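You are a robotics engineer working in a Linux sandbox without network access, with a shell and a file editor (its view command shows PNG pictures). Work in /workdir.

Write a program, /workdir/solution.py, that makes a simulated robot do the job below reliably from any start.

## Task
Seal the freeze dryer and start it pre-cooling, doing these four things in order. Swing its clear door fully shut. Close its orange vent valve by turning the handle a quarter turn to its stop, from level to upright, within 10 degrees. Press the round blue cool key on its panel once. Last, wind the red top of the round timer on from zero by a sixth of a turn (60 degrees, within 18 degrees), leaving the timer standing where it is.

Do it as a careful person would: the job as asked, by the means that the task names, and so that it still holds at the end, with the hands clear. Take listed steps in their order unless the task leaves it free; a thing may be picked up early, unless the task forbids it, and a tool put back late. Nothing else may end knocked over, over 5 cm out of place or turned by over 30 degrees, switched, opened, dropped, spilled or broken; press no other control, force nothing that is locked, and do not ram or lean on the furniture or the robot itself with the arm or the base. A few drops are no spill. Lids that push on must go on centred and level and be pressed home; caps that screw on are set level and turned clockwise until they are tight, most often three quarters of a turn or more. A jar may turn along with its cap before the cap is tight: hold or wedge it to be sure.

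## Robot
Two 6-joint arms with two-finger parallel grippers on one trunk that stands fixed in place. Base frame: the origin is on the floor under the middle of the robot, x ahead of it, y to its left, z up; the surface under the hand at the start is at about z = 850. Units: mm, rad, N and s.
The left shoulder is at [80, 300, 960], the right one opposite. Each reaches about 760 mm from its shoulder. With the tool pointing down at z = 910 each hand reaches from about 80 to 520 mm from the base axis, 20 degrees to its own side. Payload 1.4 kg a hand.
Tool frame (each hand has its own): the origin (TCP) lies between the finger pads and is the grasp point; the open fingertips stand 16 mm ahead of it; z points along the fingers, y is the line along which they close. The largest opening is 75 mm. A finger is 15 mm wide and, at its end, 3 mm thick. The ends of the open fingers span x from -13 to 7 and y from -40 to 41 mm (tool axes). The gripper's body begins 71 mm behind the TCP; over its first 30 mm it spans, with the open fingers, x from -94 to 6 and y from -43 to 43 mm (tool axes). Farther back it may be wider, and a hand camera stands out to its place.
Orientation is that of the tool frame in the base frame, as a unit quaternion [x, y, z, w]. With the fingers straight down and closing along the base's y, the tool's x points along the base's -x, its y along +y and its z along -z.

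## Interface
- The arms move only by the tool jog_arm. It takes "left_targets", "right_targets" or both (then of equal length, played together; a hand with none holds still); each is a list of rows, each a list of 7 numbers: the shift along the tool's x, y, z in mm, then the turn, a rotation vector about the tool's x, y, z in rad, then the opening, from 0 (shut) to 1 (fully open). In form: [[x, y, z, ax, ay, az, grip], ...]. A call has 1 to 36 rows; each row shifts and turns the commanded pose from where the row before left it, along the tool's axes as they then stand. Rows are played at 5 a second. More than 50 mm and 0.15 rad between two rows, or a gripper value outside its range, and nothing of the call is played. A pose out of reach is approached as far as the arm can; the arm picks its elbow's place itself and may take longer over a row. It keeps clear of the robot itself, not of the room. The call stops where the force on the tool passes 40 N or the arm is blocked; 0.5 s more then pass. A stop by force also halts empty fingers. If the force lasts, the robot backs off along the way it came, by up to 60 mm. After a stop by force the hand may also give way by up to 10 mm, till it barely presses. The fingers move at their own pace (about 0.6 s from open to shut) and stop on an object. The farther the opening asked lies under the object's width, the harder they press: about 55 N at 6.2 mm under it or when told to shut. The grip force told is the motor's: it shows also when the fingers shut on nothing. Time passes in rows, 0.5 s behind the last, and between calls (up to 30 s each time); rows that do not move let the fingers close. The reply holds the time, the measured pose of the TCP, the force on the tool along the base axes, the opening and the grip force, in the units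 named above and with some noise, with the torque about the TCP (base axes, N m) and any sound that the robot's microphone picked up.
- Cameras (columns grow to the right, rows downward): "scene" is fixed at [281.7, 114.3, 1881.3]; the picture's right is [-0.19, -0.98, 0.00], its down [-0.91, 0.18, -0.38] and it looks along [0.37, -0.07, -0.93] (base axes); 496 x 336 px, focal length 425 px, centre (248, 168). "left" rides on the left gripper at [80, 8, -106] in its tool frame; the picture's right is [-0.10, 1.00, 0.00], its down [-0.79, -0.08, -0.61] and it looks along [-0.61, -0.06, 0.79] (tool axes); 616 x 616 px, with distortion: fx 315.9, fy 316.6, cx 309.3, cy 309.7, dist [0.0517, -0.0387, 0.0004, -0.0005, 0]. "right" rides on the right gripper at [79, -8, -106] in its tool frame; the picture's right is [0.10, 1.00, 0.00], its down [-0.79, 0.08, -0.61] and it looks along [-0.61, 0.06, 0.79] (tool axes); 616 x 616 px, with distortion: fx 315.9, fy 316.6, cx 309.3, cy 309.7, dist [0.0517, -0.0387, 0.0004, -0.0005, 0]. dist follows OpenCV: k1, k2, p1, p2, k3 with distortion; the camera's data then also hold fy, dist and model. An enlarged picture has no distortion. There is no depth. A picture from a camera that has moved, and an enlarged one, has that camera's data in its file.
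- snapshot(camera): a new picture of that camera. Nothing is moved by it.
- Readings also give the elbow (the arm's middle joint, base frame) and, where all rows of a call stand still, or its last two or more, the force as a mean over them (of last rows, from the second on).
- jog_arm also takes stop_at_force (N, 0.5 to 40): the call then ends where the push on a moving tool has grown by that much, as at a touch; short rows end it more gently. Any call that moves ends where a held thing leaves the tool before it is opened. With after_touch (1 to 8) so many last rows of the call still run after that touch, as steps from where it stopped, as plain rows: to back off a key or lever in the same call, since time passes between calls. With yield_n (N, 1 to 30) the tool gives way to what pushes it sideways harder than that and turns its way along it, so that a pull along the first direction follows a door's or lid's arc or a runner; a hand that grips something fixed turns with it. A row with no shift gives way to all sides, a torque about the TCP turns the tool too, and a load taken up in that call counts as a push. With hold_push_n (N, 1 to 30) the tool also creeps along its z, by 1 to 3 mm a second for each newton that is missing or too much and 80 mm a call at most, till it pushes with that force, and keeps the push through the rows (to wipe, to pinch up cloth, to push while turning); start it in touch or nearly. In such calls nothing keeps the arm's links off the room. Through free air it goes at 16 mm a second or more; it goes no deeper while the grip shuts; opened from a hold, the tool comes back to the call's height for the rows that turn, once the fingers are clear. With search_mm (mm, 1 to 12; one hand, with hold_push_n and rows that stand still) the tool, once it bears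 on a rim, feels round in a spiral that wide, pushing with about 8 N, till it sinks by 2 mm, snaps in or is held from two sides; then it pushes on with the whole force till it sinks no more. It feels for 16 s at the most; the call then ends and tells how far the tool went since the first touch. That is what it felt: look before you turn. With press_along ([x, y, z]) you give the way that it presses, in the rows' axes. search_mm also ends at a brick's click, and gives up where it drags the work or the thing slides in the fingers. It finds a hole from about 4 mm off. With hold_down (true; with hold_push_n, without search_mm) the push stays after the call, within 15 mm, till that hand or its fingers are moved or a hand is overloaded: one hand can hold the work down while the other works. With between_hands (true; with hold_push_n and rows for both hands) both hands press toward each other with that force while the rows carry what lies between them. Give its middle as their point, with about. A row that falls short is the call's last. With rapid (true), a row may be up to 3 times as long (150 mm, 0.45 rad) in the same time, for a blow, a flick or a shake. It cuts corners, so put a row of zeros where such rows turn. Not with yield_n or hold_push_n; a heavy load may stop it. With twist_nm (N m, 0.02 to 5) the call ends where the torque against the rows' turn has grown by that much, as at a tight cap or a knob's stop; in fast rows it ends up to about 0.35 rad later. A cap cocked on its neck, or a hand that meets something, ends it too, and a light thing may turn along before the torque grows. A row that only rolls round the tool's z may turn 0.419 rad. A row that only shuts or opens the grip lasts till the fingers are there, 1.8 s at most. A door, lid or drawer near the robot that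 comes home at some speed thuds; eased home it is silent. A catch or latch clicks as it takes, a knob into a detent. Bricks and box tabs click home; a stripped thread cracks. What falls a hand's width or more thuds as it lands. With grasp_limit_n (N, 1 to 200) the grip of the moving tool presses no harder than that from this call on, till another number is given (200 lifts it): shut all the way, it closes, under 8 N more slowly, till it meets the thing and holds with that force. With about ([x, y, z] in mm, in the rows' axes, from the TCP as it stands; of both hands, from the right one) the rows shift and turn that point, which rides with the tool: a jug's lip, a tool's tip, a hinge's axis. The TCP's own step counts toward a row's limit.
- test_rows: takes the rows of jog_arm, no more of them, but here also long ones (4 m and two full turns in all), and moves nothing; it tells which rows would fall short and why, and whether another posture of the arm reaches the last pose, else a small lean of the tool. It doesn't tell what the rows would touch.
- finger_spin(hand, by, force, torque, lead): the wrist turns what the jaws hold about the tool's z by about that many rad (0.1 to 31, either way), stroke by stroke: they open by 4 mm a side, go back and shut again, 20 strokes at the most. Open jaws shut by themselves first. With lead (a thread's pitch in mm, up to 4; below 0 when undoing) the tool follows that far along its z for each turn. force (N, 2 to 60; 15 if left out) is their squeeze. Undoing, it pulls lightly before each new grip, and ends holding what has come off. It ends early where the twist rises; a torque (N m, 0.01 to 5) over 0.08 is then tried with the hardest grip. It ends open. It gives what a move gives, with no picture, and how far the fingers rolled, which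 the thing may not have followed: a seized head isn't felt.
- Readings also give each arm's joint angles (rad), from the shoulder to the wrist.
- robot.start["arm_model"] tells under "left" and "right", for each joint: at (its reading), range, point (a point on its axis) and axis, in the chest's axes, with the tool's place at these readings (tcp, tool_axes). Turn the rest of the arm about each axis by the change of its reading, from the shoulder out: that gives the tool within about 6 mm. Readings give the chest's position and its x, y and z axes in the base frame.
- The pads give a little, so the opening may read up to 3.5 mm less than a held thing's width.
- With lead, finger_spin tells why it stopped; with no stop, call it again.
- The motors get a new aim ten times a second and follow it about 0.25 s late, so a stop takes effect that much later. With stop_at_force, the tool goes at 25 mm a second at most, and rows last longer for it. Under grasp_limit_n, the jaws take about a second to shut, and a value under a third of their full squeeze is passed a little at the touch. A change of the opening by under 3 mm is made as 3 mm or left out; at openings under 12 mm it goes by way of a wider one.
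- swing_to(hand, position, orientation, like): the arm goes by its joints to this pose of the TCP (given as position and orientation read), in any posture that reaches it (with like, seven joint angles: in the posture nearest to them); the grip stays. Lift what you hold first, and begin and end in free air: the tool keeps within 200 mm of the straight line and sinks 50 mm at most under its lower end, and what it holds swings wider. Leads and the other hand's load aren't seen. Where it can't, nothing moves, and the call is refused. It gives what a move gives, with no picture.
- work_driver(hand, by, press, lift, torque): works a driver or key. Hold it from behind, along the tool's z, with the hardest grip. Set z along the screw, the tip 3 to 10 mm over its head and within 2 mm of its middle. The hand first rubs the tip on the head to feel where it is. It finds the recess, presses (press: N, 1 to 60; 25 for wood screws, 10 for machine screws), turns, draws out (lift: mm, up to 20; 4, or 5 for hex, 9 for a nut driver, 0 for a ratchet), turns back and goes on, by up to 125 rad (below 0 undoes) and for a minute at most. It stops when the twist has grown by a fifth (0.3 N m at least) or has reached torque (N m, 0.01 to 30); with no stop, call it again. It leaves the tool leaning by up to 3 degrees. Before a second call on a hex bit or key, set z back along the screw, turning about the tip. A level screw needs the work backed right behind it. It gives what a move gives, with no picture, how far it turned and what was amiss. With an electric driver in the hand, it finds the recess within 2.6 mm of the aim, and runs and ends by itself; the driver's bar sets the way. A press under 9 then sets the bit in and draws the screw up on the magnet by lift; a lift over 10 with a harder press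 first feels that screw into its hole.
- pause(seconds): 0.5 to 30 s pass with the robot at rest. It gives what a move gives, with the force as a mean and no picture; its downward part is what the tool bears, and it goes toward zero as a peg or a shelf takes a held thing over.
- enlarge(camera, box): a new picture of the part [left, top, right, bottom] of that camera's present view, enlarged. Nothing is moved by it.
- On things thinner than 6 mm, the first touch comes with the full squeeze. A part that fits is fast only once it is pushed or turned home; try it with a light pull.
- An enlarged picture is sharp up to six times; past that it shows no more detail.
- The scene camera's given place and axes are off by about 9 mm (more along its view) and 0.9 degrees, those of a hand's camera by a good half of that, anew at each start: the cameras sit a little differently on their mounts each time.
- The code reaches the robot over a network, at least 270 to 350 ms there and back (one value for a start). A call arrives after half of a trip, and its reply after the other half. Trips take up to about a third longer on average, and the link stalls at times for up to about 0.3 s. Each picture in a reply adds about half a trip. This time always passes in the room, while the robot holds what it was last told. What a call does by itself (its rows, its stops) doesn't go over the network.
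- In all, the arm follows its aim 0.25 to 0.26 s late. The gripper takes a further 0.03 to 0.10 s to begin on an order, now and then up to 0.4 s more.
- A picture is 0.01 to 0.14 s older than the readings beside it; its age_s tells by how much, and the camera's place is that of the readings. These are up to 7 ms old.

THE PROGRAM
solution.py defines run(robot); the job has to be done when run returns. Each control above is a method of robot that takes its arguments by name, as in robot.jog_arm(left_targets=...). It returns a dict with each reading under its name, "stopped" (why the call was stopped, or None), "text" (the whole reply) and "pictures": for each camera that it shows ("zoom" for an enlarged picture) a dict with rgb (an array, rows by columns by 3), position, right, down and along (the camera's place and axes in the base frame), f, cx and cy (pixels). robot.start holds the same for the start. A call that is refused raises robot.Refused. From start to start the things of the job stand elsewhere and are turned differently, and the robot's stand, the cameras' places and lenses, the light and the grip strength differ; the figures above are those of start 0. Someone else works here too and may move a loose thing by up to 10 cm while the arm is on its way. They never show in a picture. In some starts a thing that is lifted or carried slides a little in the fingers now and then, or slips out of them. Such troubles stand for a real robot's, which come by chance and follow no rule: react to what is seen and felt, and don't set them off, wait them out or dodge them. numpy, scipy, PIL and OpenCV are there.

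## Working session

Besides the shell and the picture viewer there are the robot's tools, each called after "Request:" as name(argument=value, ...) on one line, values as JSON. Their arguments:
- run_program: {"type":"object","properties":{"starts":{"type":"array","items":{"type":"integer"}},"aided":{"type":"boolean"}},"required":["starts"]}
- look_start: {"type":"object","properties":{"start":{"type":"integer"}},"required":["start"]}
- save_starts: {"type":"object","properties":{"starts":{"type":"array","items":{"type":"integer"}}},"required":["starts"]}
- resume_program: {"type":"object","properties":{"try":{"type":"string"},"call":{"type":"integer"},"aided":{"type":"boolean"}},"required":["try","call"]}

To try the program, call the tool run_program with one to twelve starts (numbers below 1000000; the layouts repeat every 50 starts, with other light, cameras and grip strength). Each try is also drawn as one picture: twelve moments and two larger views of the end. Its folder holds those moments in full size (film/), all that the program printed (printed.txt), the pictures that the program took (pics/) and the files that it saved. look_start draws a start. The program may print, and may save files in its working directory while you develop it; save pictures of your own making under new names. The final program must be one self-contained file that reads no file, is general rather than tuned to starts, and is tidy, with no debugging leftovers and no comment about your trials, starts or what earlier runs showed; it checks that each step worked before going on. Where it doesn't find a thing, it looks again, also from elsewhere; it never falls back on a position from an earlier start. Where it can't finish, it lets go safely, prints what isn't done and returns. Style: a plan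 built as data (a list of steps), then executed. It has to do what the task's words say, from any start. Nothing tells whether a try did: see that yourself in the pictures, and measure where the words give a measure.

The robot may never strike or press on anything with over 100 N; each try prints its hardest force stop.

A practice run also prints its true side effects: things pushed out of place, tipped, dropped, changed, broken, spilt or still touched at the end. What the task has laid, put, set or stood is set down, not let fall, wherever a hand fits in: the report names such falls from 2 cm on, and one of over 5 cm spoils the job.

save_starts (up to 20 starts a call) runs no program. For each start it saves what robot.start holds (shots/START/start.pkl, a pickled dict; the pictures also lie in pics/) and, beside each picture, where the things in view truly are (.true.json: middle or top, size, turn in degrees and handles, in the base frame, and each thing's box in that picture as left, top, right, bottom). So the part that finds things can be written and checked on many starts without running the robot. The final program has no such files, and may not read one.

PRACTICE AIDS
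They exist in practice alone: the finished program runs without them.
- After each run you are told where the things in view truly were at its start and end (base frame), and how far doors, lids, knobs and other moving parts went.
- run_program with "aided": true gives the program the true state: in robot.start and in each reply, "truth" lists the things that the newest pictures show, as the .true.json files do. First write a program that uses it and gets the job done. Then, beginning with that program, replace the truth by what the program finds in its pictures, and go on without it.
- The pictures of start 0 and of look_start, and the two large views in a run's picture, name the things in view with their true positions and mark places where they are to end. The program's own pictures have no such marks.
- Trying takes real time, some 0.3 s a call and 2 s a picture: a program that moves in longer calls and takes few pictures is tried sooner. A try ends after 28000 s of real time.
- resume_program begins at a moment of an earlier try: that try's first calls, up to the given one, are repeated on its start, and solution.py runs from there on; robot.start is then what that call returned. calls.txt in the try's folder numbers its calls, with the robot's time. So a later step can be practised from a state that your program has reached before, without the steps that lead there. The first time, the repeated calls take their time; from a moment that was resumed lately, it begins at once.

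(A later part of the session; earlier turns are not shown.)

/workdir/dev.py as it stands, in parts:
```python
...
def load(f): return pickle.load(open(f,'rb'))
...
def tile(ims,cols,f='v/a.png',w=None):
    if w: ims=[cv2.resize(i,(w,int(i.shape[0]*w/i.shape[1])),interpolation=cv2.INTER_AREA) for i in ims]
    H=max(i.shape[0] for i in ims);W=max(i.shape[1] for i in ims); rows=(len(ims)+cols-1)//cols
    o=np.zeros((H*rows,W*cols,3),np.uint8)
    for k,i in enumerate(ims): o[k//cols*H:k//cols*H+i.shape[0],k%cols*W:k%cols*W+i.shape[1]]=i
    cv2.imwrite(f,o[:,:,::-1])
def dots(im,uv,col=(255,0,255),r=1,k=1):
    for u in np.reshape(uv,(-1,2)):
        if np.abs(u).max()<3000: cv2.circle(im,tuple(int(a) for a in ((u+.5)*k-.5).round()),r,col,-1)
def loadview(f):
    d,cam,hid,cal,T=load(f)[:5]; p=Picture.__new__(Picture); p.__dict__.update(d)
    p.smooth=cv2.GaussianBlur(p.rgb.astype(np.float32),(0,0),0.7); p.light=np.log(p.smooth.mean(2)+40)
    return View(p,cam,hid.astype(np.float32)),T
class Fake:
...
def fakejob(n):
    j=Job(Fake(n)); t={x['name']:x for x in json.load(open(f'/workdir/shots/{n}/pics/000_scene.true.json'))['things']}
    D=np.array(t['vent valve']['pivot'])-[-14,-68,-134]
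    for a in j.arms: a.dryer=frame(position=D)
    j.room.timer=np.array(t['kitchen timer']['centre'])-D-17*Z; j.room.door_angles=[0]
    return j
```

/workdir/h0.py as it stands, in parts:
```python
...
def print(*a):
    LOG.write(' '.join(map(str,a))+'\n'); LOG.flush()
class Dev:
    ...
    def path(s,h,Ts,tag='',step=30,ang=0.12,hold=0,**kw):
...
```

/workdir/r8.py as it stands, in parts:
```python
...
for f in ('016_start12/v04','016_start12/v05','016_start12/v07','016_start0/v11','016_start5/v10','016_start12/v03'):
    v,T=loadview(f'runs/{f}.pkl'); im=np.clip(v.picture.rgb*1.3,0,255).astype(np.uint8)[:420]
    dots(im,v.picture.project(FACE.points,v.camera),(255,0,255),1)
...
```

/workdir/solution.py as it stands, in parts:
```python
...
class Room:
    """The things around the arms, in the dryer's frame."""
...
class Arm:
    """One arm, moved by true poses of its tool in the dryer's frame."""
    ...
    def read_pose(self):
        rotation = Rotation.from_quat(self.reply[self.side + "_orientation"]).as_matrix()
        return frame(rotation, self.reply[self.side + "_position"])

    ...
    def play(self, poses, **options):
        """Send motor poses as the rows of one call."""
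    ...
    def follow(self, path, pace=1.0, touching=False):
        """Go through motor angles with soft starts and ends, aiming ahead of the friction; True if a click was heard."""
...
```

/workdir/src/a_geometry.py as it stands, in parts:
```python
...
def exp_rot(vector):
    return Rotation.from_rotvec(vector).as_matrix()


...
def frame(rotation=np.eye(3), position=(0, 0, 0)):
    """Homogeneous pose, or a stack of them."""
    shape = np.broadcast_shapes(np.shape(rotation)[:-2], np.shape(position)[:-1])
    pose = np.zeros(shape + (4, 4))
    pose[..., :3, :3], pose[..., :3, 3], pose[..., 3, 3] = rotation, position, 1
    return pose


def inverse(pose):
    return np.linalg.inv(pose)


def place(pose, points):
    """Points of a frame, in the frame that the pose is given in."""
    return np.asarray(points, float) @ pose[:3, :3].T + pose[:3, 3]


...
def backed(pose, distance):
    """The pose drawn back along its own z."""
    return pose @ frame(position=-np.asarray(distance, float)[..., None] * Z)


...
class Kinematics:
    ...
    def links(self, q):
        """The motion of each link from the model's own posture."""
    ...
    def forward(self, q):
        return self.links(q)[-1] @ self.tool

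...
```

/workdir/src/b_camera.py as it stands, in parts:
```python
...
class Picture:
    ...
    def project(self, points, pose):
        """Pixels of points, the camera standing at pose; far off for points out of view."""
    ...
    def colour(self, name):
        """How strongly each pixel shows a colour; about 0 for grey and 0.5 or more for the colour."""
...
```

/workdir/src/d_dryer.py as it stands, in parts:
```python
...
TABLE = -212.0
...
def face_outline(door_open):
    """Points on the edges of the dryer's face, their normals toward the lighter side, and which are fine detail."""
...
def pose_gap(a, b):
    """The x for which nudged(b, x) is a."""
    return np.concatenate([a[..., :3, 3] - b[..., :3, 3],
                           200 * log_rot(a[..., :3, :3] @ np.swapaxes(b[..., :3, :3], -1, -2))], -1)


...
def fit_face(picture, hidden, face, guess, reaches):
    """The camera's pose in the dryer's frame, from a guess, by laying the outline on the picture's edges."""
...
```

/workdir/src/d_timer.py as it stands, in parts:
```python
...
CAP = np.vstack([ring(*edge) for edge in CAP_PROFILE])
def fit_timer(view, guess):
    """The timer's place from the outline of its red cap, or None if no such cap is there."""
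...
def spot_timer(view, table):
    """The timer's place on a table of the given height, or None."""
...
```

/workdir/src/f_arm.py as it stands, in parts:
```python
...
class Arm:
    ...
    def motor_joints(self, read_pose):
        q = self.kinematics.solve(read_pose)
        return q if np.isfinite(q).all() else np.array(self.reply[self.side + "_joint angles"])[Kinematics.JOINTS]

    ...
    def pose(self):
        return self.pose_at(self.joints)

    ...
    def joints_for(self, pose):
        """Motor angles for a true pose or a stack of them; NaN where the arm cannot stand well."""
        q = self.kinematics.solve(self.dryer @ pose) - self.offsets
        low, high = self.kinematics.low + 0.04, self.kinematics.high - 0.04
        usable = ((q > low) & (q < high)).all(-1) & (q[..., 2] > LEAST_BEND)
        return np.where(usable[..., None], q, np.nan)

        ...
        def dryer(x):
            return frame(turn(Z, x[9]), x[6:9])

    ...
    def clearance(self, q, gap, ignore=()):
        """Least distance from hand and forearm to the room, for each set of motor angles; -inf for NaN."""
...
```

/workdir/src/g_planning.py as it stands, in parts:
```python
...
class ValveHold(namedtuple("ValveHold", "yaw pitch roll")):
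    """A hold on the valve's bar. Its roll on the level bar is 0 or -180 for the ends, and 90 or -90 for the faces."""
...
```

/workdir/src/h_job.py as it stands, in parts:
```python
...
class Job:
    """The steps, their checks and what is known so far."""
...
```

View /workdir/v/a.png

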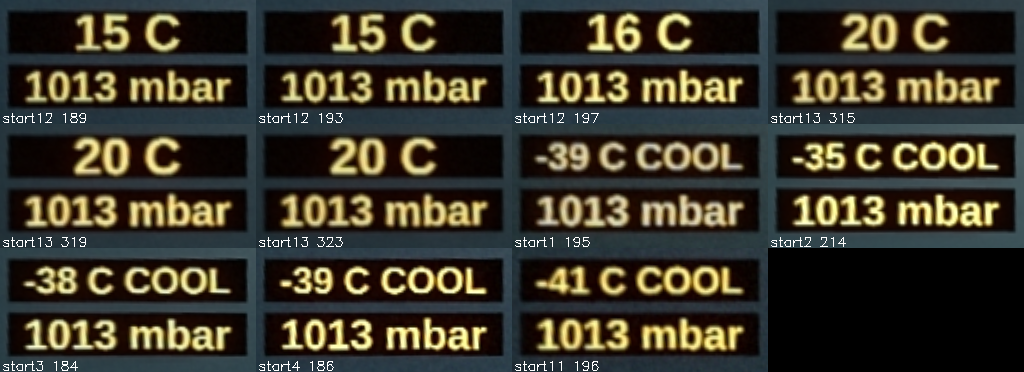

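```bash
cd /workdir && cat > ba5.py <<'E'
exec(open('dev.py').read())
import re
def views(run):
    c=f'runs/{run}/obs.pkl'
    n=int(re.search(r'start(\d+)',run).group(1)); j=Job(Fake(n))
    if os.path.exists(c): return (j,)+load(c)
    out={'left':[],'right':[]}
    for f in sorted(glob.glob(f'runs/{run}/v*.pkl')):
        rec=load(f); v,T=loadview(f); a=getattr(j,rec[5]); q=a.motor_joints(v.picture.read@inverse(a.read_mount))
        if rec[3]:
            s=fit_face(v.picture,v.hidden,face_outline(T['freeze dryer door']['now']>20),v.camera,(4,2.5,2))
            out[rec[5]].append((f[-7:-4],q,tuple(s)))
    D=np.array(T['vent valve']['pivot'])-[-14,-68,-134]
    pickle.dump((out,D),open(c,'wb'))
    return j,out,D
if __name__=='__main__':
  for run in sys.argv[1:]:
    j,out,D=views(run)
    for side in ('right',):
        vs=out[side]; a=getattr(j,side); Q=np.array([v[1] for v in vs]); C=np.array([v[2][0] for v in vs]); W=np.array([v[2][1] for v in vs])
        def gaps(x):
            return pose_gap(frame(position=-D-x[12:15])@a.kinematics.forward(Q+np.radians(x[:6]))@frame(exp_rot(np.radians(x[9:12])),x[6:9])@a.mount,C)
        for name,pr in (('joints',[20]*6+[.01]*9),('tool',[.01]*6+[30]*6+[.01]*3),('joints+shift',[20]*6+[20]*3+[.01]*6),('joints+D',[20]*6+[.01]*6+[50]*3),('all',[10]*6+[20]*3+[10]*3+[.01]*3)):
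            f=least_squares(lambda x:np.r_[np.einsum('nij,nj->ni',W,gaps(x)).ravel(),x/pr],np.zeros(15))
            print(run[4:],len(vs),'%-13s'%name,'chi %.1f'%np.sqrt(2*f.cost/(6*len(vs))),' '.join('%5.1f'%v if abs(v)>0.04 else '    .' for v in f.x))
E
python3 ba5.py 018_start{0,1,2,3,4,11,12,13}
```

```text
start0 9 joints        chi 3.4   0.7  -6.0   9.4 -10.2   0.5  -4.0     .     .     .     .     .     .     .     .     .
start0 9 tool          chi 9.0     .  -0.1  -0.1  -0.1     .     .  -9.3   7.7 -31.1   0.8  -4.2  -4.0     .     .     .
start0 9 joints+shift  chi 1.7   0.9  -1.1   2.5  -7.7   1.1  -3.6   0.9   1.6 -23.6     .     .     .     .     .     .
start0 9 joints+D      chi 0.8   0.2   0.1  -0.5  -6.2   1.3  -3.4     .     .     .     .     .     .  31.9  -4.0  -0.6
start0 9 all           chi 1.6   1.2  -1.4   2.8  -7.3   1.7  -1.8   2.1  -0.5 -21.6  -0.3  -0.9  -1.7     .     .     .
start1 8 joints        chi 3.0   1.0  -3.9   6.8  -7.9   1.4   2.6     .     .     .     .     .     .     .     .     .
start1 8 tool          chi 4.2     .     .     .     .     .     .  -9.7   5.8 -18.6   1.5  -3.4   2.9     .     .     .
start1 8 joints+shift  chi 1.1   0.4  -1.4   3.0  -5.9   0.5   2.5  -0.3   1.8 -14.1     .     .     .     .     .     .
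start1 8 joints+D      chi 1.0   0.4   0.5  -1.6  -3.1   1.0   2.7     .     .     .     .     .     .  23.0   2.6   4.2
start1 8 all           chi 1.0   0.3  -1.6   2.9  -5.2  -0.1   1.6  -0.3   2.9 -13.4   0.9  -0.5   1.0     .     .     .
start2 10 joints        chi 1.1  -0.5  -0.2   0.6   0.4  -1.3   0.6     .     .     .     .     .     .     .     .     .
start2 10 tool          chi 1.9     .     .     .     .     .     .   3.9  -1.3  -1.0  -1.2   0.2   0.5     .     .     .
start2 10 joints+shift  chi 0.9  -0.5   0.4  -0.0   0.5  -1.7   0.5  -0.4  -1.8  -3.2     .     .     .     .     .     .
start2 10 joints+D      chi 1.0  -0.5   0.7  -1.5   1.6  -1.4   0.6     .     .     .     .     .     .   5.0   1.2   3.4
start2 10 all           chi 0.7  -0.6   0.2  -0.3   1.3  -2.0   0.2   0.4  -1.0  -2.1   0.8  -0.5   0.4     .     .     .
start3 8 joints        chi 1.5   1.0  -0.9   1.3  -0.9   2.3  -0.3     .     .     .     .     .     .     .     .     .
start3 8 tool          chi 1.3     .     .     .     .     .     .  -2.3   3.2  -6.1   1.5   0.1  -0.4     .     .     .
start3 8 joints+shift  chi 0.8   0.7   0.3   0.1  -0.6   1.7  -0.5  -2.4   0.4  -6.6     .     .     .     .     .     .
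start3 8 joints+D      chi 0.8   0.4   1.1  -2.5   1.2   1.9  -0.4     .     .     .     .     .     .  11.5  -2.0   3.2
start3 8 all           chi 0.7   0.8   0.2  -0.3   0.4   1.8  -0.2  -1.6  -0.2  -5.5   0.3  -0.7  -0.2     .     .     .
start4 8 joints        chi 2.2  -0.3  -2.8   4.2  -4.1  -1.6   0.9     .     .     .     .     .     .     .     .     .
start4 8 tool          chi 1.8     .     .     .     .     .     .  -7.1  -0.2 -10.9  -1.6  -2.1   1.0     .     .     .
start4 8 joints+shift  chi 0.9  -0.9  -0.8   1.8  -3.3  -2.4   0.7  -1.5   2.8 -11.0     .     .     .     .     .     .
start4 8 joints+D      chi 0.7  -0.7   0.7  -1.5  -1.4  -2.0   0.9     .     .     .     .     .     .  16.7   2.5  -0.1
start4 8 all           chi 0.7  -0.9  -1.1   2.0  -3.4  -5.0     .  -0.1  -3.7 -10.2   2.8   0.5   0.7     .     .     .
start11 8 joints        chi 1.5  -0.5   2.9  -4.5   6.1  -0.2  -1.4     .     .     .     .     .     .     .     .     .
start11 8 tool          chi 2.3     .     .     .     .     .     .  18.4  -7.2   9.0  -0.2   3.3  -1.4     .     .     .
start11 8 joints+shift  chi 1.1  -0.5   1.9  -3.1   5.2  -0.1  -1.3   2.4   0.1   4.7     .     .     .     .     .     .
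start11 8 joints+D      chi 0.8  -0.2   0.6  -1.4   4.8  -0.1  -1.4     .     .     .     .     .     . -10.1   0.9   5.0
start11 8 all           chi 0.9  -0.7   2.1  -3.2   4.2   1.2  -0.3   6.0   4.8   3.2  -1.7   1.0  -1.2     .     .     .
start12 10 joints        chi 1.2   0.1  -0.2   0.5   0.2   0.1   0.5     .     .     .     .     .     .     .     .     .
start12 10 tool          chi 1.5     .     .     .     .     .     .   3.4   1.3  -1.6  -0.1   0.3   0.5     .     .     .
start12 10 joints+shift  chi 0.9   0.1   0.6  -0.7   0.8     .   0.5     .  -0.7  -3.7     .     .     .     .     .     .
start12 10 joints+D      chi 0.9  -0.1   0.9  -2.6   2.2     .   0.5     .     .     .     .     .     .   6.5  -0.4   6.8
start12 10 all           chi 0.7   0.2   0.5  -0.7   1.5   0.3   0.1  -0.1  -1.1  -2.5  -0.1  -0.9   0.4     .     .     .
start13 15 joints        chi 1.2  -0.2  -1.3   2.4  -1.6  -0.9   0.8     .     .     .     .     .     .     .     .     .
start13 15 tool          chi 0.9     .     .     .     .     .     .   0.7   0.6  -5.3  -0.5  -0.4   0.9     .     .     .
start13 15 joints+shift  chi 0.8  -0.4  -0.3   0.9  -0.8  -1.0   0.7  -0.2   0.8  -4.8     .     .     .     .     .     .
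start13 15 joints+D      chi 0.8  -0.1   0.3  -1.0   0.4  -0.7   0.8     .     .     .     .     .     .   6.7   4.2   2.7
start13 15 all           chi 0.7  -0.3  -0.4   0.8  -0.5  -0.7   0.5   0.1   0.9  -4.2  -0.1  -0.4   0.3     .     .     .
```

```bash
cd /workdir && cat > ba6.py <<'E'
exec(open('ba5.py').read().split("if __name__")[0])
data=[]
for run in sys.argv[1:]:
    j,out,D=views(run)
    for side,vs in out.items():
        if len(vs)>=3: data.append((run,side,getattr(j,side),D,np.array([v[1] for v in vs]),np.array([v[2][0] for v in vs]),np.array([v[2][1] for v in vs])))
def flex(a,Q):
    # gravity-like torques (unit masses)
    out=[]
    for q in Q:
        L=a.kinematics.links(q); P=[place(l,p) for l,p in zip(L,a.kinematics.points)]; A=[l[:3,:3]@x for l,x in zip(L,a.kinematics.axes)]
        hand=place(L[5]@a.kinematics.tool,(-30,0,-110)); ms=[(1,(P[1]+P[2])/2,1.2),(2,(P[2]+P[3])/2,1.0),(3,P[4],0.5),(5,hand,0.9)]
        out.append([sum(A[k]@np.cross(p-P[k],-9.8*m*Z)/1000 for i,p,m in ms if i>=k) for k in range(6)])
    return np.array(out)
FL=[flex(d[2],d[4]) for d in data]
def gaps(x,g,d,fl):
    run,side,a,D,Q,C,W=d; C=C.copy(); C[:,:3,3]*=1+g[12]/100
    return pose_gap(frame(position=-D-x[6:9])@a.kinematics.forward(Q+np.radians(x[:6]+fl*g[:6]))@frame(exp_rot(np.radians(g[9:12])),g[6:9])@a.mount,C)
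for name,pr in (('none',[1e-3]*13),('flex',[2]*6+[1e-3]*7),('mount',[1e-3]*6+[10]*6+[1e-3]),('scale',[1e-3]*12+[5]),('all',[2]*6+[10]*6+[5])):
    def res(z):
        g=z[:13]; return np.concatenate([g/pr]+[np.r_[np.einsum('nij,nj->ni',d[6],gaps(x,g,d,fl)).ravel(),x[:6]/[.5,1,1,5,5,5],x[6:]/[40,20,10]] for x,d,fl in zip(z[13:].reshape(-1,9),data,FL)])
    f=least_squares(res,np.zeros(13+9*len(data)))
    print(name,'cost %.1f'%f.cost,f.x[:13])
    if name in('none','all'):
        for x,d in zip(f.x[13:].reshape(-1,9),data):
            k=d[2].kinematics; print('  ',d[0][4:],d[1],x.round(1),'start',((k.forward(k.at+np.radians(x[:6]+flex(d[2],[k.at])[0]*f.x[:6]))-k.tool)[:3,3]-x[6:9]).round(1))
E
python3 ba6.py 018_start{0,1,2,3,4,11,12,13} 016_start5
```

```text
none cost 202.5 [ 0.  0. -0.  0.  0.  0.  0. -0. -0.  0. -0.  0. -0.]
   start0 left [ -0.1   1.3  -0.6   3.6  -0.    1.7 -11.7  -0.8  -3.2] start [-2.   0.3  0.9]
   start0 right [ 0.1  0.1 -0.4 -6.2  1.2 -3.5 31.8 -4.4 -0.6] start [-3.2 -0.9 -1.1]
   start1 right [ 0.4  0.4 -1.1 -3.5  1.   2.7 22.6  1.8  2.8] start [-2.1 -0.4 -3.2]
   start2 right [-0.4  0.6 -1.1  1.3 -1.3  0.6  4.1  1.9  2.4] start [-4.4 -0.  -0.6]
   start3 right [ 0.4  0.9 -1.5  0.3  1.9 -0.4 10.5 -2.8  0. ] start [-4.8 -0.7  0.5]
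   start4 right [-0.5  0.6 -0.9 -1.9 -1.9  0.9 15.2  3.8 -2. ] start [-3.4 -0.7  0.5]
   start11 right [ -0.2   0.5  -0.9   4.3  -0.1  -1.4 -11.1   1.4   3.6] start [-3.  -2.9  0.6]
   start12 right [-0.1  0.7 -1.8  1.6  0.   0.5  5.2 -0.4  4.8] start [-3.1  0.3 -1.2]
   start13 right [-0.1  0.2 -0.8  0.2 -0.7  0.8  6.3  4.1  2.2] start [-3.1 -1.7 -0.6]
   start5 left [ 0.8  1.1 -0.8  1.2  2.8  1.   1.3  0.3 -2.7] start [-3.2  2.5  0.6]
   start5 right [-0.2  0.3 -0.8 -1.1  0.9 -3.  13.6 -4.   0.7] start [-5.  -2.  -0.2]
flex cost 181.9 [ 0.    0.04 -0.02  0.15  1.84  0.11  0.   -0.   -0.   -0.   -0.    0.   -0.  ]
mount cost 176.6 [ 0.    0.   -0.    0.    0.   -0.    0.41 -0.48 -2.8   0.01 -0.33 -0.49 -0.  ]
scale cost 193.5 [ 0.    0.   -0.    0.    0.   -0.   -0.   -0.   -0.    0.   -0.    0.   -0.57]
all cost 165.9 [ 0.    0.03  0.08 -0.09  1.55 -0.49  0.21 -0.51 -1.67 -0.12 -0.33 -0.48 -0.27]
   start0 left [  0.    0.4  -0.3   3.9  -0.    1.2 -16.1  -0.9  -3.9] start [-1.4 -0.   3.6]
   start0 right [ 0.1 -0.7  0.3 -6.5  1.3 -3.  27.2 -6.6 -3.2] start [-2.4  1.3  0.2]
   start1 right [ 0.4 -0.4 -0.2 -4.   1.1  3.2 17.6 -0.3 -0.8] start [-1.3  1.8 -1.5]
   start2 right [-0.4 -0.2 -0.4  1.1 -1.2  1.1 -0.9 -0.1  0.1] start [-3.1  1.9  0.9]
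   start3 right [ 0.4  0.2 -0.9  0.1  2.   0.1  5.6 -4.8 -2.1] start [-3.6  1.4  2. ]
   start4 right [-0.5 -0.2 -0.3 -2.1 -1.8  1.4 10.4  1.8 -4.5] start [-2.3  1.4  2.3]
   start11 right [ -0.1  -0.3   0.1   3.8  -0.   -0.9 -16.   -0.9  -0.7] start [-2.4 -0.6  2.7]
   start12 right [-0.1 -0.  -0.9  1.1  0.2  1.   0.7 -2.7  0.9] start [-2.6  2.6  0.6]
   start13 right [-0.1 -0.6  0.3 -0.5 -0.7  1.3  1.5  1.6 -1.7] start [-2.6  0.6  1. ]
   start5 left [ 1.   0.2 -0.7  1.7  2.8  0.5 -3.9 -0.4 -2.4] start [-1.5  2.7  2.7]
   start5 right [-0.3 -0.4 -0.2 -1.3  0.9 -2.5  9.3 -7.  -1.4] start [-4.2  0.9  1.2]
```

```bash
cd /workdir && cat > q6.py <<'E'
exec(open('dev.py').read())
ims=[]
for f in sys.argv[1:]:
    v,T=loadview(f'runs/{f}.pkl'); D=np.array(T['vent valve']['pivot'])-[-14,-68,-134]; t=np.array(T['kitchen timer']['centre'])-D-17*Z
    got=spot_timer(v,TABLE); print(f,t,got,fit_timer(v,t))
    c=v.picture.project(t+40*Z,v.camera); k=3; x0,y0=np.clip(c-100,0,416).astype(int)
    for src in (np.clip(v.picture.rgb*1.5,0,255).astype(np.uint8),np.repeat((np.clip(v.picture.colour('red'),0,0.5)*510).astype(np.uint8)[...,None],3,2)):
        im=cv2.resize(src[y0:y0+200,x0:x0+200],None,fx=k,fy=k,interpolation=cv2.INTER_CUBIC)
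        dots(im,v.picture.project(CAP+(t if got is None else got),v.camera)-(x0,y0),(0,255,0),1,k); ims.append(im)
tile(ims[0::2]+ims[1::2],len(ims)//2,w=480)
E
python3 q6.py 018_start11/v1{4,5,6} 018_start1/v15; grep -n "spot_timer\|index\|top_turn\|winding\|bear\|settle\|grip" runs/018_start1/log.txt | tail -16 | cut -c1-150
```

```text
018_start11/v14 [-109.   42. -212.] None [-108.25   48.36 -210.23]
018_start11/v15 [-109.   42. -212.] [-109.12   44.95 -210.12] [-109.15   44.94 -210.1 ]
018_start11/v16 [-109.   42. -212.] [-106.67   45.96 -210.19] [-106.62   46.01 -210.21]
018_start1/v15 [-174.   59. -212.] [-166.52   56.6  -206.6 ] [-166.44   56.64 -206.58]
39:  166 settle r [-59.5  -4.5  -7.2] F [-5.4 -2.1 -0.4] gap 0.0 bend 1.19  err [-1.5 -0.2  1.7 -0.8 -0.7 -1. ]
41:  172 settle r [-37.2  -3.6  -4.2] F [-4.7 -1.8 -1.1] gap 0.0 bend 0.99  err [ 0.2 -1.1  1.  -1.  -0.5  0.2]
48:  195 spot_timer [560.9  42.  850.6] 
51:  212 spot_timer [-169.8   51.7 -206.6] 
52:  212 winding_stroke (38.8 left 45 2.1 62.0) 0.7s
54:  218 spot_timer [-168.8   53.8 -206.6] 
55:  218 spot_timer [-166.5   56.6 -206.6] 
56:  231 settle l [-171.9   56.4 -149.5] F [-6.7  4.5 -0.7] gap 74.5 bend 1.04  err [-0.2 -0.1  0.2 -0.3  0.2  0.1]
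57:  232 grip l [-170.1   55.7 -149.1] F [-0.  -1.6  2.4] gap 60.4 bend 1.03 
58:  232 index_mark None 
59:  235 bear l [-171.5   54.  -151.9] F [ 1.1 -2.1 11.6] gap 60.4 bend 1.04 
60:  241 bear l [-168.2   56.1 -151.8] F [-8.3  2.5  8.6] gap 60.4 bend 1.03 
61:  244 bear l [-167.8   56.5 -148.8] F [-6.   1.8 -0.2] gap 60.4 bend 1.01 
63:  248 spot_timer [-167.5   54.6 -205.3] 
64:  248 top_turn 64.0 
65:  248 index_mark 74.0 
```

View /workdir/v/a.png

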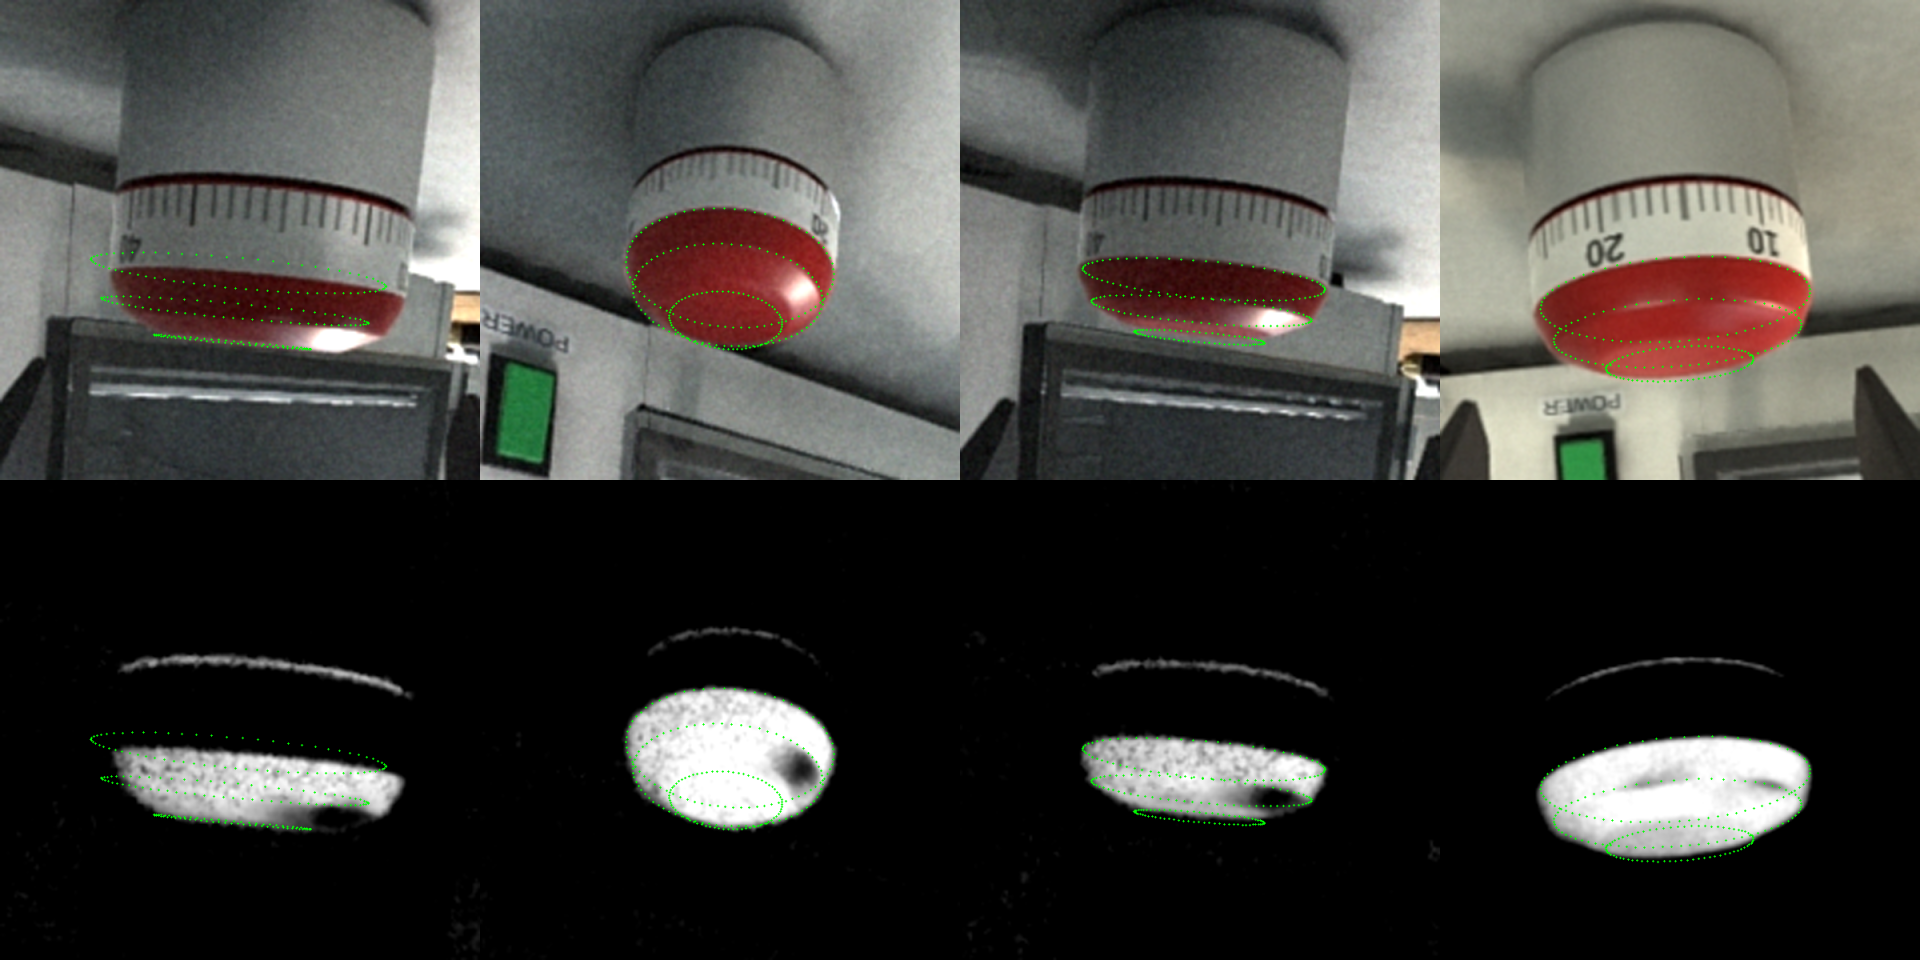

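```bash
cd /workdir && sed -n '/== shut the door/,/== close the vent/p' runs/018_start13/log.txt | cut -c1-150; python3 - <<'E'
exec(open('/workdir/dev.py').read())
for r in ('018_start13','018_start0'):
  for f in sorted(glob.glob(f'/workdir/runs/{r}/v*.pkl')):
    T=load(f)[4]; print(f[-7:-4],T['kitchen timer']['centre'][:2],T['kitchen timer']['yaw'],T['dial']['now'],end=' | ')
  print()
E
```

```text
   78 == shut the door True (-0.0 90.0 -0.0 0.0 (657.0 -149.0) 32.0)
   84 travel r [-170.5 -110.4  -18.5] F [-5.4 -3.1 -2.6] gap 75.2 bend 1.34  err [-0.5 -0.4  1.5  0.7 -0.7  0.3]
   84 look v04 r 207 0.92 moved [ 1.3  0.7 -0.6 -0.1 -0.8  0.7] D [ 807.9  -31.3 1062.2] [-0.5  0.1 -0.  -0.6 -0.8  0.9]
   84 valve_angle 1.0 
   84 spot_timer None 
   84 spot_timer None 
   92 travel r [-225.9 -129.4  -30.7] F [3.8 1.8 2.1] gap 75.2 bend 0.90  err [ 1.1  0.5 -0.3  0.7 -0.8 -1. ]
   92 spot_timer [-141.4 -118.2 -213. ] 
   92 valve_stroke (-4.7 (0 13 0) 64.3) 
  101 travel r [-120.2  -67.7 -114.1] F [ 0.7 -0.2  2.7] gap 75.2 bend 1.40  err [-0.2  0.3  2.3  0.6 -0.7 -0.3]
  101 look v06 r 113 0.93 moved [-0.2 -3.2  2.8 -1.6  2.   2.3] D [ 807.9  -31.1 1061.8] [-0.5  0.3 -0.6  0.1 -0.8  0.8]
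  101 spot_timer None 
  111 settle r [ -70.7  -67.1 -126.1] F [-7.6 -3.3 -0.5] gap 60.8 bend 1.04  err [ 0.6  0.9  1.6  1.1 -0.3 -1.1]
  116 settle r [ -46.9  -68.2 -131. ] F [-8.4 -2.   0.6] gap 60.8 bend 0.81  err [ 0.1 -0.3  2.3  1.2 -1.5 -0.6]
  118 grip r [ -45.4  -70.6 -132.1] F [-3.6 -0.2  0.9] gap 44.0 bend 0.78 
  125 follow r [ -41.5  -67.4 -130.6] F [ 4.2  0.6 -0.6] gap 46.8 bend 0.99 
  132 back_off r [-113.4  -66.6 -115.1] F [ 4.7  1.4 -1.8] gap 60.8 bend 1.52 
  139 travel r [-169. -111.  -19.] F [-0.3  0.9 -1.9] gap 74.8 bend 1.34  err [ 1.  -1.   1.   0.7 -0.5  0.1]
  139 look v07 r 201 0.89 moved [-0.   3.1 -2.9  0.3 -0.8  0.4] D [ 808.5  -32.5 1062.1] [-0.5  0.3 -0.4 -0.3 -0.7  0.8]
  139 valve_angle 64.0 
  139 spot_timer None 
  139 spot_timer None 
  147 travel r [-221.8 -137.8  -33.1] F [2.4 1.9 1.6] gap 74.8 bend 0.87  err [ 0.6  1.  -1.7  0.   0.9  0.9]
  147 spot_timer [-158.9 -120.4 -212.5] 
  147 valve_stroke (5.5 (-15 20 0) 80.0) 
  155 travel r [-104.8  -47.3 -109. ] F [1.1 0.9 1.2] gap 74.8 bend 1.17  err [-0.5  0.3 -0.2 -0.4 -0.2  0.3]
  155 look v09 r 102 0.74 moved [ 1.7 -2.2 -0.3 -1.4 -1.2  1.1] D [ 806.9  -32.  1062.3] [-0.4  0.  -0.2 -0.2 -0.7  0.7]
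  155 spot_timer None 
  165 settle r [ -59.4  -59.6 -125.5] F [-8.2 -2.7  0.1] gap 60.8 bend 0.84  err [-0.4  0.2  0.4 -0.1 -0.9 -0. ]
  170 settle r [ -36.8  -66.8 -133.7] F [0.7 1.  1.5] gap 60.8 bend 0.57  err [-0.5 -0.9  0.7  0.3 -1.4 -0. ]
  172 grip r [ -33.6  -64.5 -133.4] F [3.2 1.8 0.3] gap 49.2 bend 0.53 
  175 follow r [ -34.4  -63.4 -130.4] F [10.9  3.1 -1.3] gap 48.8 bend 0.66 
  184 back_off r [-102.5  -46.2 -106.5] F [ 7.3  2.  -0.9] gap 60.8 bend 1.23 
  191 travel r [-171.9 -110.5  -21. ] F [ 2.8  1.7 -0.8] gap 75.2 bend 1.35  err [-1.9 -0.5 -1.   0.2  2.   0. ]
  191 look v10 r 196 0.87 moved [-0.9  3.3 -2.4  0.5 -0.7 -0.3] D [ 807.5  -32.9 1062.2] [-0.5  0.1 -0.1 -0.4 -0.8  0.8]
  191 valve_angle 80.0 
  191 spot_timer None 
  191 spot_timer None 
  199 travel r [-238.  -141.7  -35.4] F [-4.4 -0.7 -2.6] gap 75.2 bend 1.03  err [ 1.9 -0.4 -4.5 -0.5  1.6  0.6]
  199 spot_timer [-157.3 -119.2 -213.3] 
  199 valve_stroke (5.7 (0 13 -180) 96.0) 
  208 travel r [-115.6  -69.3 -114.8] F [-5.6 -2.8  1.4] gap 75.2 bend 1.36  err [-0.9  0.7  0.4 -0.2  0.6 -0.3]
  208 look v12 r 116 0.82 moved [-0.2  1.4  1.3 -0.5  1.4 -0.8] D [ 808.2  -32.3 1062.2] [-0.5  0.4 -0.8  0.2 -0.8  0.8]
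  208 spot_timer [ 646.6 -140.9  847.5] 
  208 spot_timer [ 646.5 -140.8  847.6] 
  208 spot_timer [ 646.5 -140.8  847.6] 
  220 travel r [-253.1 -141.5  -34.5] F [-0.   0.4  1.7] gap 75.2 bend 1.15  err [ 0.8  1.2 -2.8 -0.6  0.6 -1.1]
  220 spot_timer [-157.1 -119.8 -214. ] 
  220 valve_stroke (6.0 (0 13 -180) 96.0) 
  229 travel r [-115.4  -69.6 -113.7] F [-5.3 -1.9  1.2] gap 75.2 bend 1.37  err [-0.7  0.4  1.6 -1.4  0.6  0. ]
  229 look v14 r 133 0.88 moved [-0.4  0.8  0.4 -0.2  0.6 -0.4] D [ 808.4  -32.3 1062.2] [-0.5  0.4 -0.9  0.3 -0.8  0.8]
  229 spot_timer [ 647.1 -141.3  845.5] 
  239 settle r [ -65.7  -69.7 -127. ] F [-4.7 -2.   0.8] gap 60.8 bend 0.99  err [ 0.3  0.3 -0.5  0.   0.4  0.4]
  244 settle r [ -41.7  -70.5 -132.7] F [-8.9 -3.2  1.2] gap 60.8 bend 0.72  err [-0.1 -0.6 -0.5 -0.2  0.2  0.2]
  246 grip r [ -40.2  -69.6 -130.4] F [-0.2  0.4  1.4] gap 47.2 bend 0.69 
  249 follow r [ -40.7  -69.6 -130.3] F [-4.4 -0.7  1.3] gap 47.6 bend 0.64 
  258 back_off r [-114.1  -68.2 -114.8] F [ 5.   2.8 -1.3] gap 60.8 bend 1.33 
  265 travel r [-169.7 -109.4  -21.4] F [-1.1 -0.2  1.6] gap 74.4 bend 1.35  err [ 0.3  0.6 -1.4  0.8  0.3 -0.5]
  265 look v15 r 198 0.88 moved [ 0.2  1.1 -2.   0.5 -1.4  0.8] D [ 808.   -32.9 1062.4] [-0.5  0.2 -0.5 -0.  -0.9  0.7]
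  265 valve_angle 90.0 
  265 == close the vent valve True (-0.0 -0.0 -0.0 0.9 (641.0 -152.0) 41.0)
v01 [657.0, -149.0] 32.0 0.0 | v02 [657.0, -149.0] 32.0 0.0 | v03 [657.0, -149.0] 32.0 0.0 | v04 [657.0, -149.0] 32.0 0.0 | v05 [657.0, -149.0] 32.0 0.0 | v06 [657.0, -149.0] 32.0 0.0 | v07 [641.0, -152.0] 41.0 0.9 | v08 [641.0, -152.0] 41.0 0.9 | v09 [641.0, -152.0] 41.0 0.9 | v10 [641.0, -152.0] 41.0 0.9 | v11 [641.0, -152.0] 41.0 0.9 | v12 [641.0, -152.0] 41.0 0.9 | v13 [641.0, -152.0] 41.0 0.9 | v14 [641.0, -152.0] 41.0 0.9 | v15 [641.0, -152.0] 41.0 0.9 | v16 [641.0, -152.0] 41.0 0.9 | v17 [641.0, -152.0] 41.0 0.9 | v18 [641.0, -152.0] 41.0 0.9 | v19 [641.0, -152.0] 41.0 0.9 | v20 [641.0, -152.0] 41.0 0.9 | 
v01 [657.0, 19.0] -146.0 0.0 | v02 [657.0, 19.0] -146.0 0.0 | v03 [657.0, 19.0] -146.0 0.0 | v04 [657.0, 19.0] -146.0 0.0 | v05 [657.0, 19.0] -146.0 0.0 | v06 [657.0, 19.0] -146.0 0.0 | v07 [657.0, 19.0] -146.0 0.0 | v08 [657.0, 19.0] -146.0 0.0 | v09 [657.0, 19.0] -146.0 0.0 | v10 [657.0, 19.0] -146.0 0.0 | v11 [657.0, 19.0] -146.0 0.0 | v12 [657.0, 19.0] -146.0 0.0 | v13 [657.0, 19.0] -146.0 0.0 | v14 [657.0, 19.0] -146.0 0.0 | v15 [657.0, 19.0] -146.0 0.0 | v16 [657.0, 19.0] -146.0 0.0 | v17 [657.0, 19.0] -146.0 0.0 | v18 [659.0, 18.0] -146.0 0.0 | v19 [659.0, 18.0] -146.0 0.0 | 
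```

View /workdir/runs/018_start13/film.png

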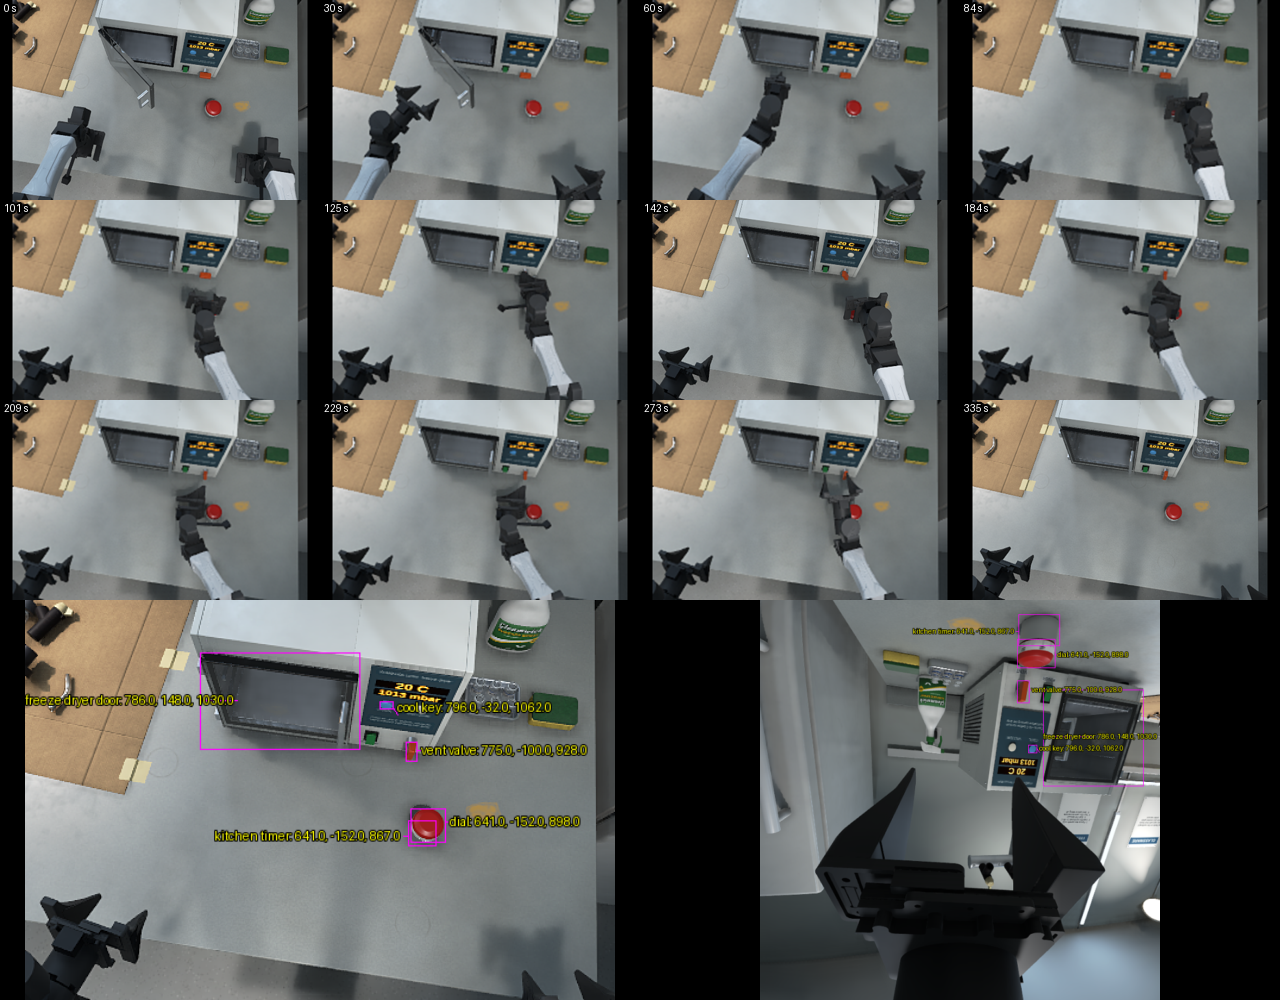

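```bash
cd /workdir && cat > q7.py <<'E'
exec(open('dev.py').read())
def table(j,marks,yaws,pitches,backs):
    arm=j.right; holds=[ValveHold(*v) for v in product(yaws,pitches,(-180,-90,0,90))]; C=[];B=[]
    for h in holds:
        q=arm.joints_for(backed(h.pose(marks),np.array(backs)[:,None])); C.append(arm.clearance(q,h.gap,('valve','cabinet')).min(0)); B.append(np.nan_to_num(q[0,:,2]))
    return holds,np.array(C),np.array(B)
marks=np.arange(0,97,12.)
for n in (13,10,2,7,17,15,0,11,12):
    j=fakejob(n); print(n,j.room.timer,j.right.dryer[:2,3])
    holds,C,B=table(j,marks,range(-30,46,5),range(0,46,4),[0,20]); C[B<0.5]=-99
    for k in range(len(marks)):
        b=np.argmax(np.minimum(C[:,k],25)-[np.hypot(h.yaw,h.pitch)/100 for h in holds]); print('   %d: %.0f %s'%(marks[k],C[b,k],tuple(holds[b])),end='')
    print()
E
time python3 q7.py
```

```text
13 [-143. -117. -212.] [800. -32.]
   0: 22 (-5, 32, 90)   12: 23 (5, 24, -90)   24: 22 (15, 24, -90)   36: 22 (30, 24, -90)   48: 20 (35, 20, -90)   60: 16 (-10, 24, 0)   72: 13 (-15, 24, 0)   84: 15 (-10, 4, -180)   96: 23 (-5, 20, -90)
10 [-150.  -94. -212.] [750. -32.]
   0: 27 (-5, 32, -90)   12: 26 (-15, 24, -90)   24: 25 (-5, 24, -90)   36: 26 (10, 28, -90)   48: 30 (10, 36, -90)   60: 26 (30, 24, -90)   72: 30 (40, 24, -90)   84: 28 (45, 24, -90)   96: 32 (-20, 24, -90)
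2 [-174. -135. -212.] [750. -82.]
   0: 27 (0, 16, -90)   12: 28 (0, 24, -90)   24: 27 (0, 20, 0)   36: 26 (-5, 20, 0)   48: 27 (-5, 16, 0)   60: 26 (0, 20, 0)   72: 28 (0, 24, -180)   84: 27 (0, 12, -180)   96: 26 (0, 20, -180)
7 [-199. -125. -212.] [750. -32.]
   0: 27 (0, 12, -90)   12: 28 (10, 16, -90)   24: 27 (0, 20, 0)   36: 25 (5, 16, 0)   48: 29 (0, 16, 0)   60: 28 (-5, 12, 0)   72: 26 (0, 16, 0)   84: 28 (0, 12, -180)   96: 27 (10, 12, -180)
17 [-218. -182. -212.] [800. -32.]
   0: 27 (0, 8, 90)   12: 26 (-5, 8, 90)   24: 27 (0, 20, 0)   36: 25 (5, 16, 0)   48: 25 (0, 12, 0)   60: 30 (0, 8, 0)   72: 28 (-5, 4, 0)   84: 29 (0, 8, 0)   96: 26 (0, 12, -180)
15 [ -50.  -88. -212.] [750. -32.]
   0: 15 (45, 24, 0)   12: 11 (45, 20, 0)   24: 5 (45, 16, 0)   36: 3 (-25, 4, -90)   48: 6 (-25, 8, -90)   60: 9 (-25, 12, -90)   72: 11 (-10, 16, -90)   84: 11 (45, 24, -90)   96: 9 (45, 28, -90)
0 [-143.   51. -212.] [800. -32.]
   0: 31 (10, 8, 90)   12: 27 (0, 8, 90)   24: 27 (0, 12, -90)   36: 32 (0, 12, -90)   48: 27 (10, 12, 0)   60: 31 (15, 8, 0)   72: 28 (15, 4, 0)   84: 27 (15, 4, 0)   96: 28 (0, 12, 0)
11 [-109.   43. -212.] [800. -32.]
   0: 25 (5, 4, 90)   12: 27 (0, 8, 90)   24: 29 (10, 8, -90)   36: 32 (0, 12, -90)   48: 26 (5, 12, 0)   60: 27 (5, 8, 0)   72: 28 (10, 4, 0)   84: 27 (10, 4, 0)   96: 28 (0, 12, 0)
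12 [-258.  -14. -212.] [800. -32.]
   0: 28 (0, 0, 90)   12: 27 (0, 8, 90)   24: 26 (0, 8, -90)   36: 32 (0, 12, -90)   48: 30 (0, 16, -90)   60: 29 (0, 8, 0)   72: 28 (0, 4, 0)   84: 27 (0, 4, 0)   96: 27 (0, 12, -180)
real	0m18.407s
user	0m18.246s
sys	0m0.137s
```

```bash
cd /workdir && cat src/[a-f]_*.py > solution.py && cat >> solution.py <<'E'
np.set_printoptions(precision=1, suppress=True, linewidth=200)
def run(robot):
    a=Arm(robot,'right',Room())
    q0=np.array([0.1,0.3,1.6,0.0,1.5,0.0])
    def probe(tag):
        e=[]
        for s in (1,-1):
            a.play(a.kinematics.forward(np.array([q0+s*0.03*k for k in (1,2,2,1,0,0)])))
            e.append(a.joints-q0)
        print(tag,np.mean(e,0)*1000,np.diff(e,axis=0)[0]*500)
    a.follow(np.array([a.joints+[0,-0.3,0,0,0,0],q0])); probe('plain')
    for k in range(2):
        p=a.kinematics.forward(q0+0.02*(1-2*k))
        a.reply=robot.swing_to(hand='right',position=list(map(float,p[:3,3])),orientation=list(map(float,Rotation.from_matrix(p[:3,:3]).as_quat())),like=list(map(float,a.reply['right_joint angles'])))
        print([l for l in a.reply['text'].split('\n') if not l.startswith(('left','right','chest'))],(a.joints-q0-0.02*(1-2*k))*1000)
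        a.aim=p; probe('swung')
    a.reply=robot.swing_to(hand='right',position=a.reply['right_position'],orientation=a.reply['right_orientation'],like=a.reply['right_joint angles']) if (p:=a.read_pose()) is not None else 0
    print(a.reply['time'],pose_gap(a.read_pose(),p)); a.aim=p; probe('in place')
E
```

```text
(no output)
```

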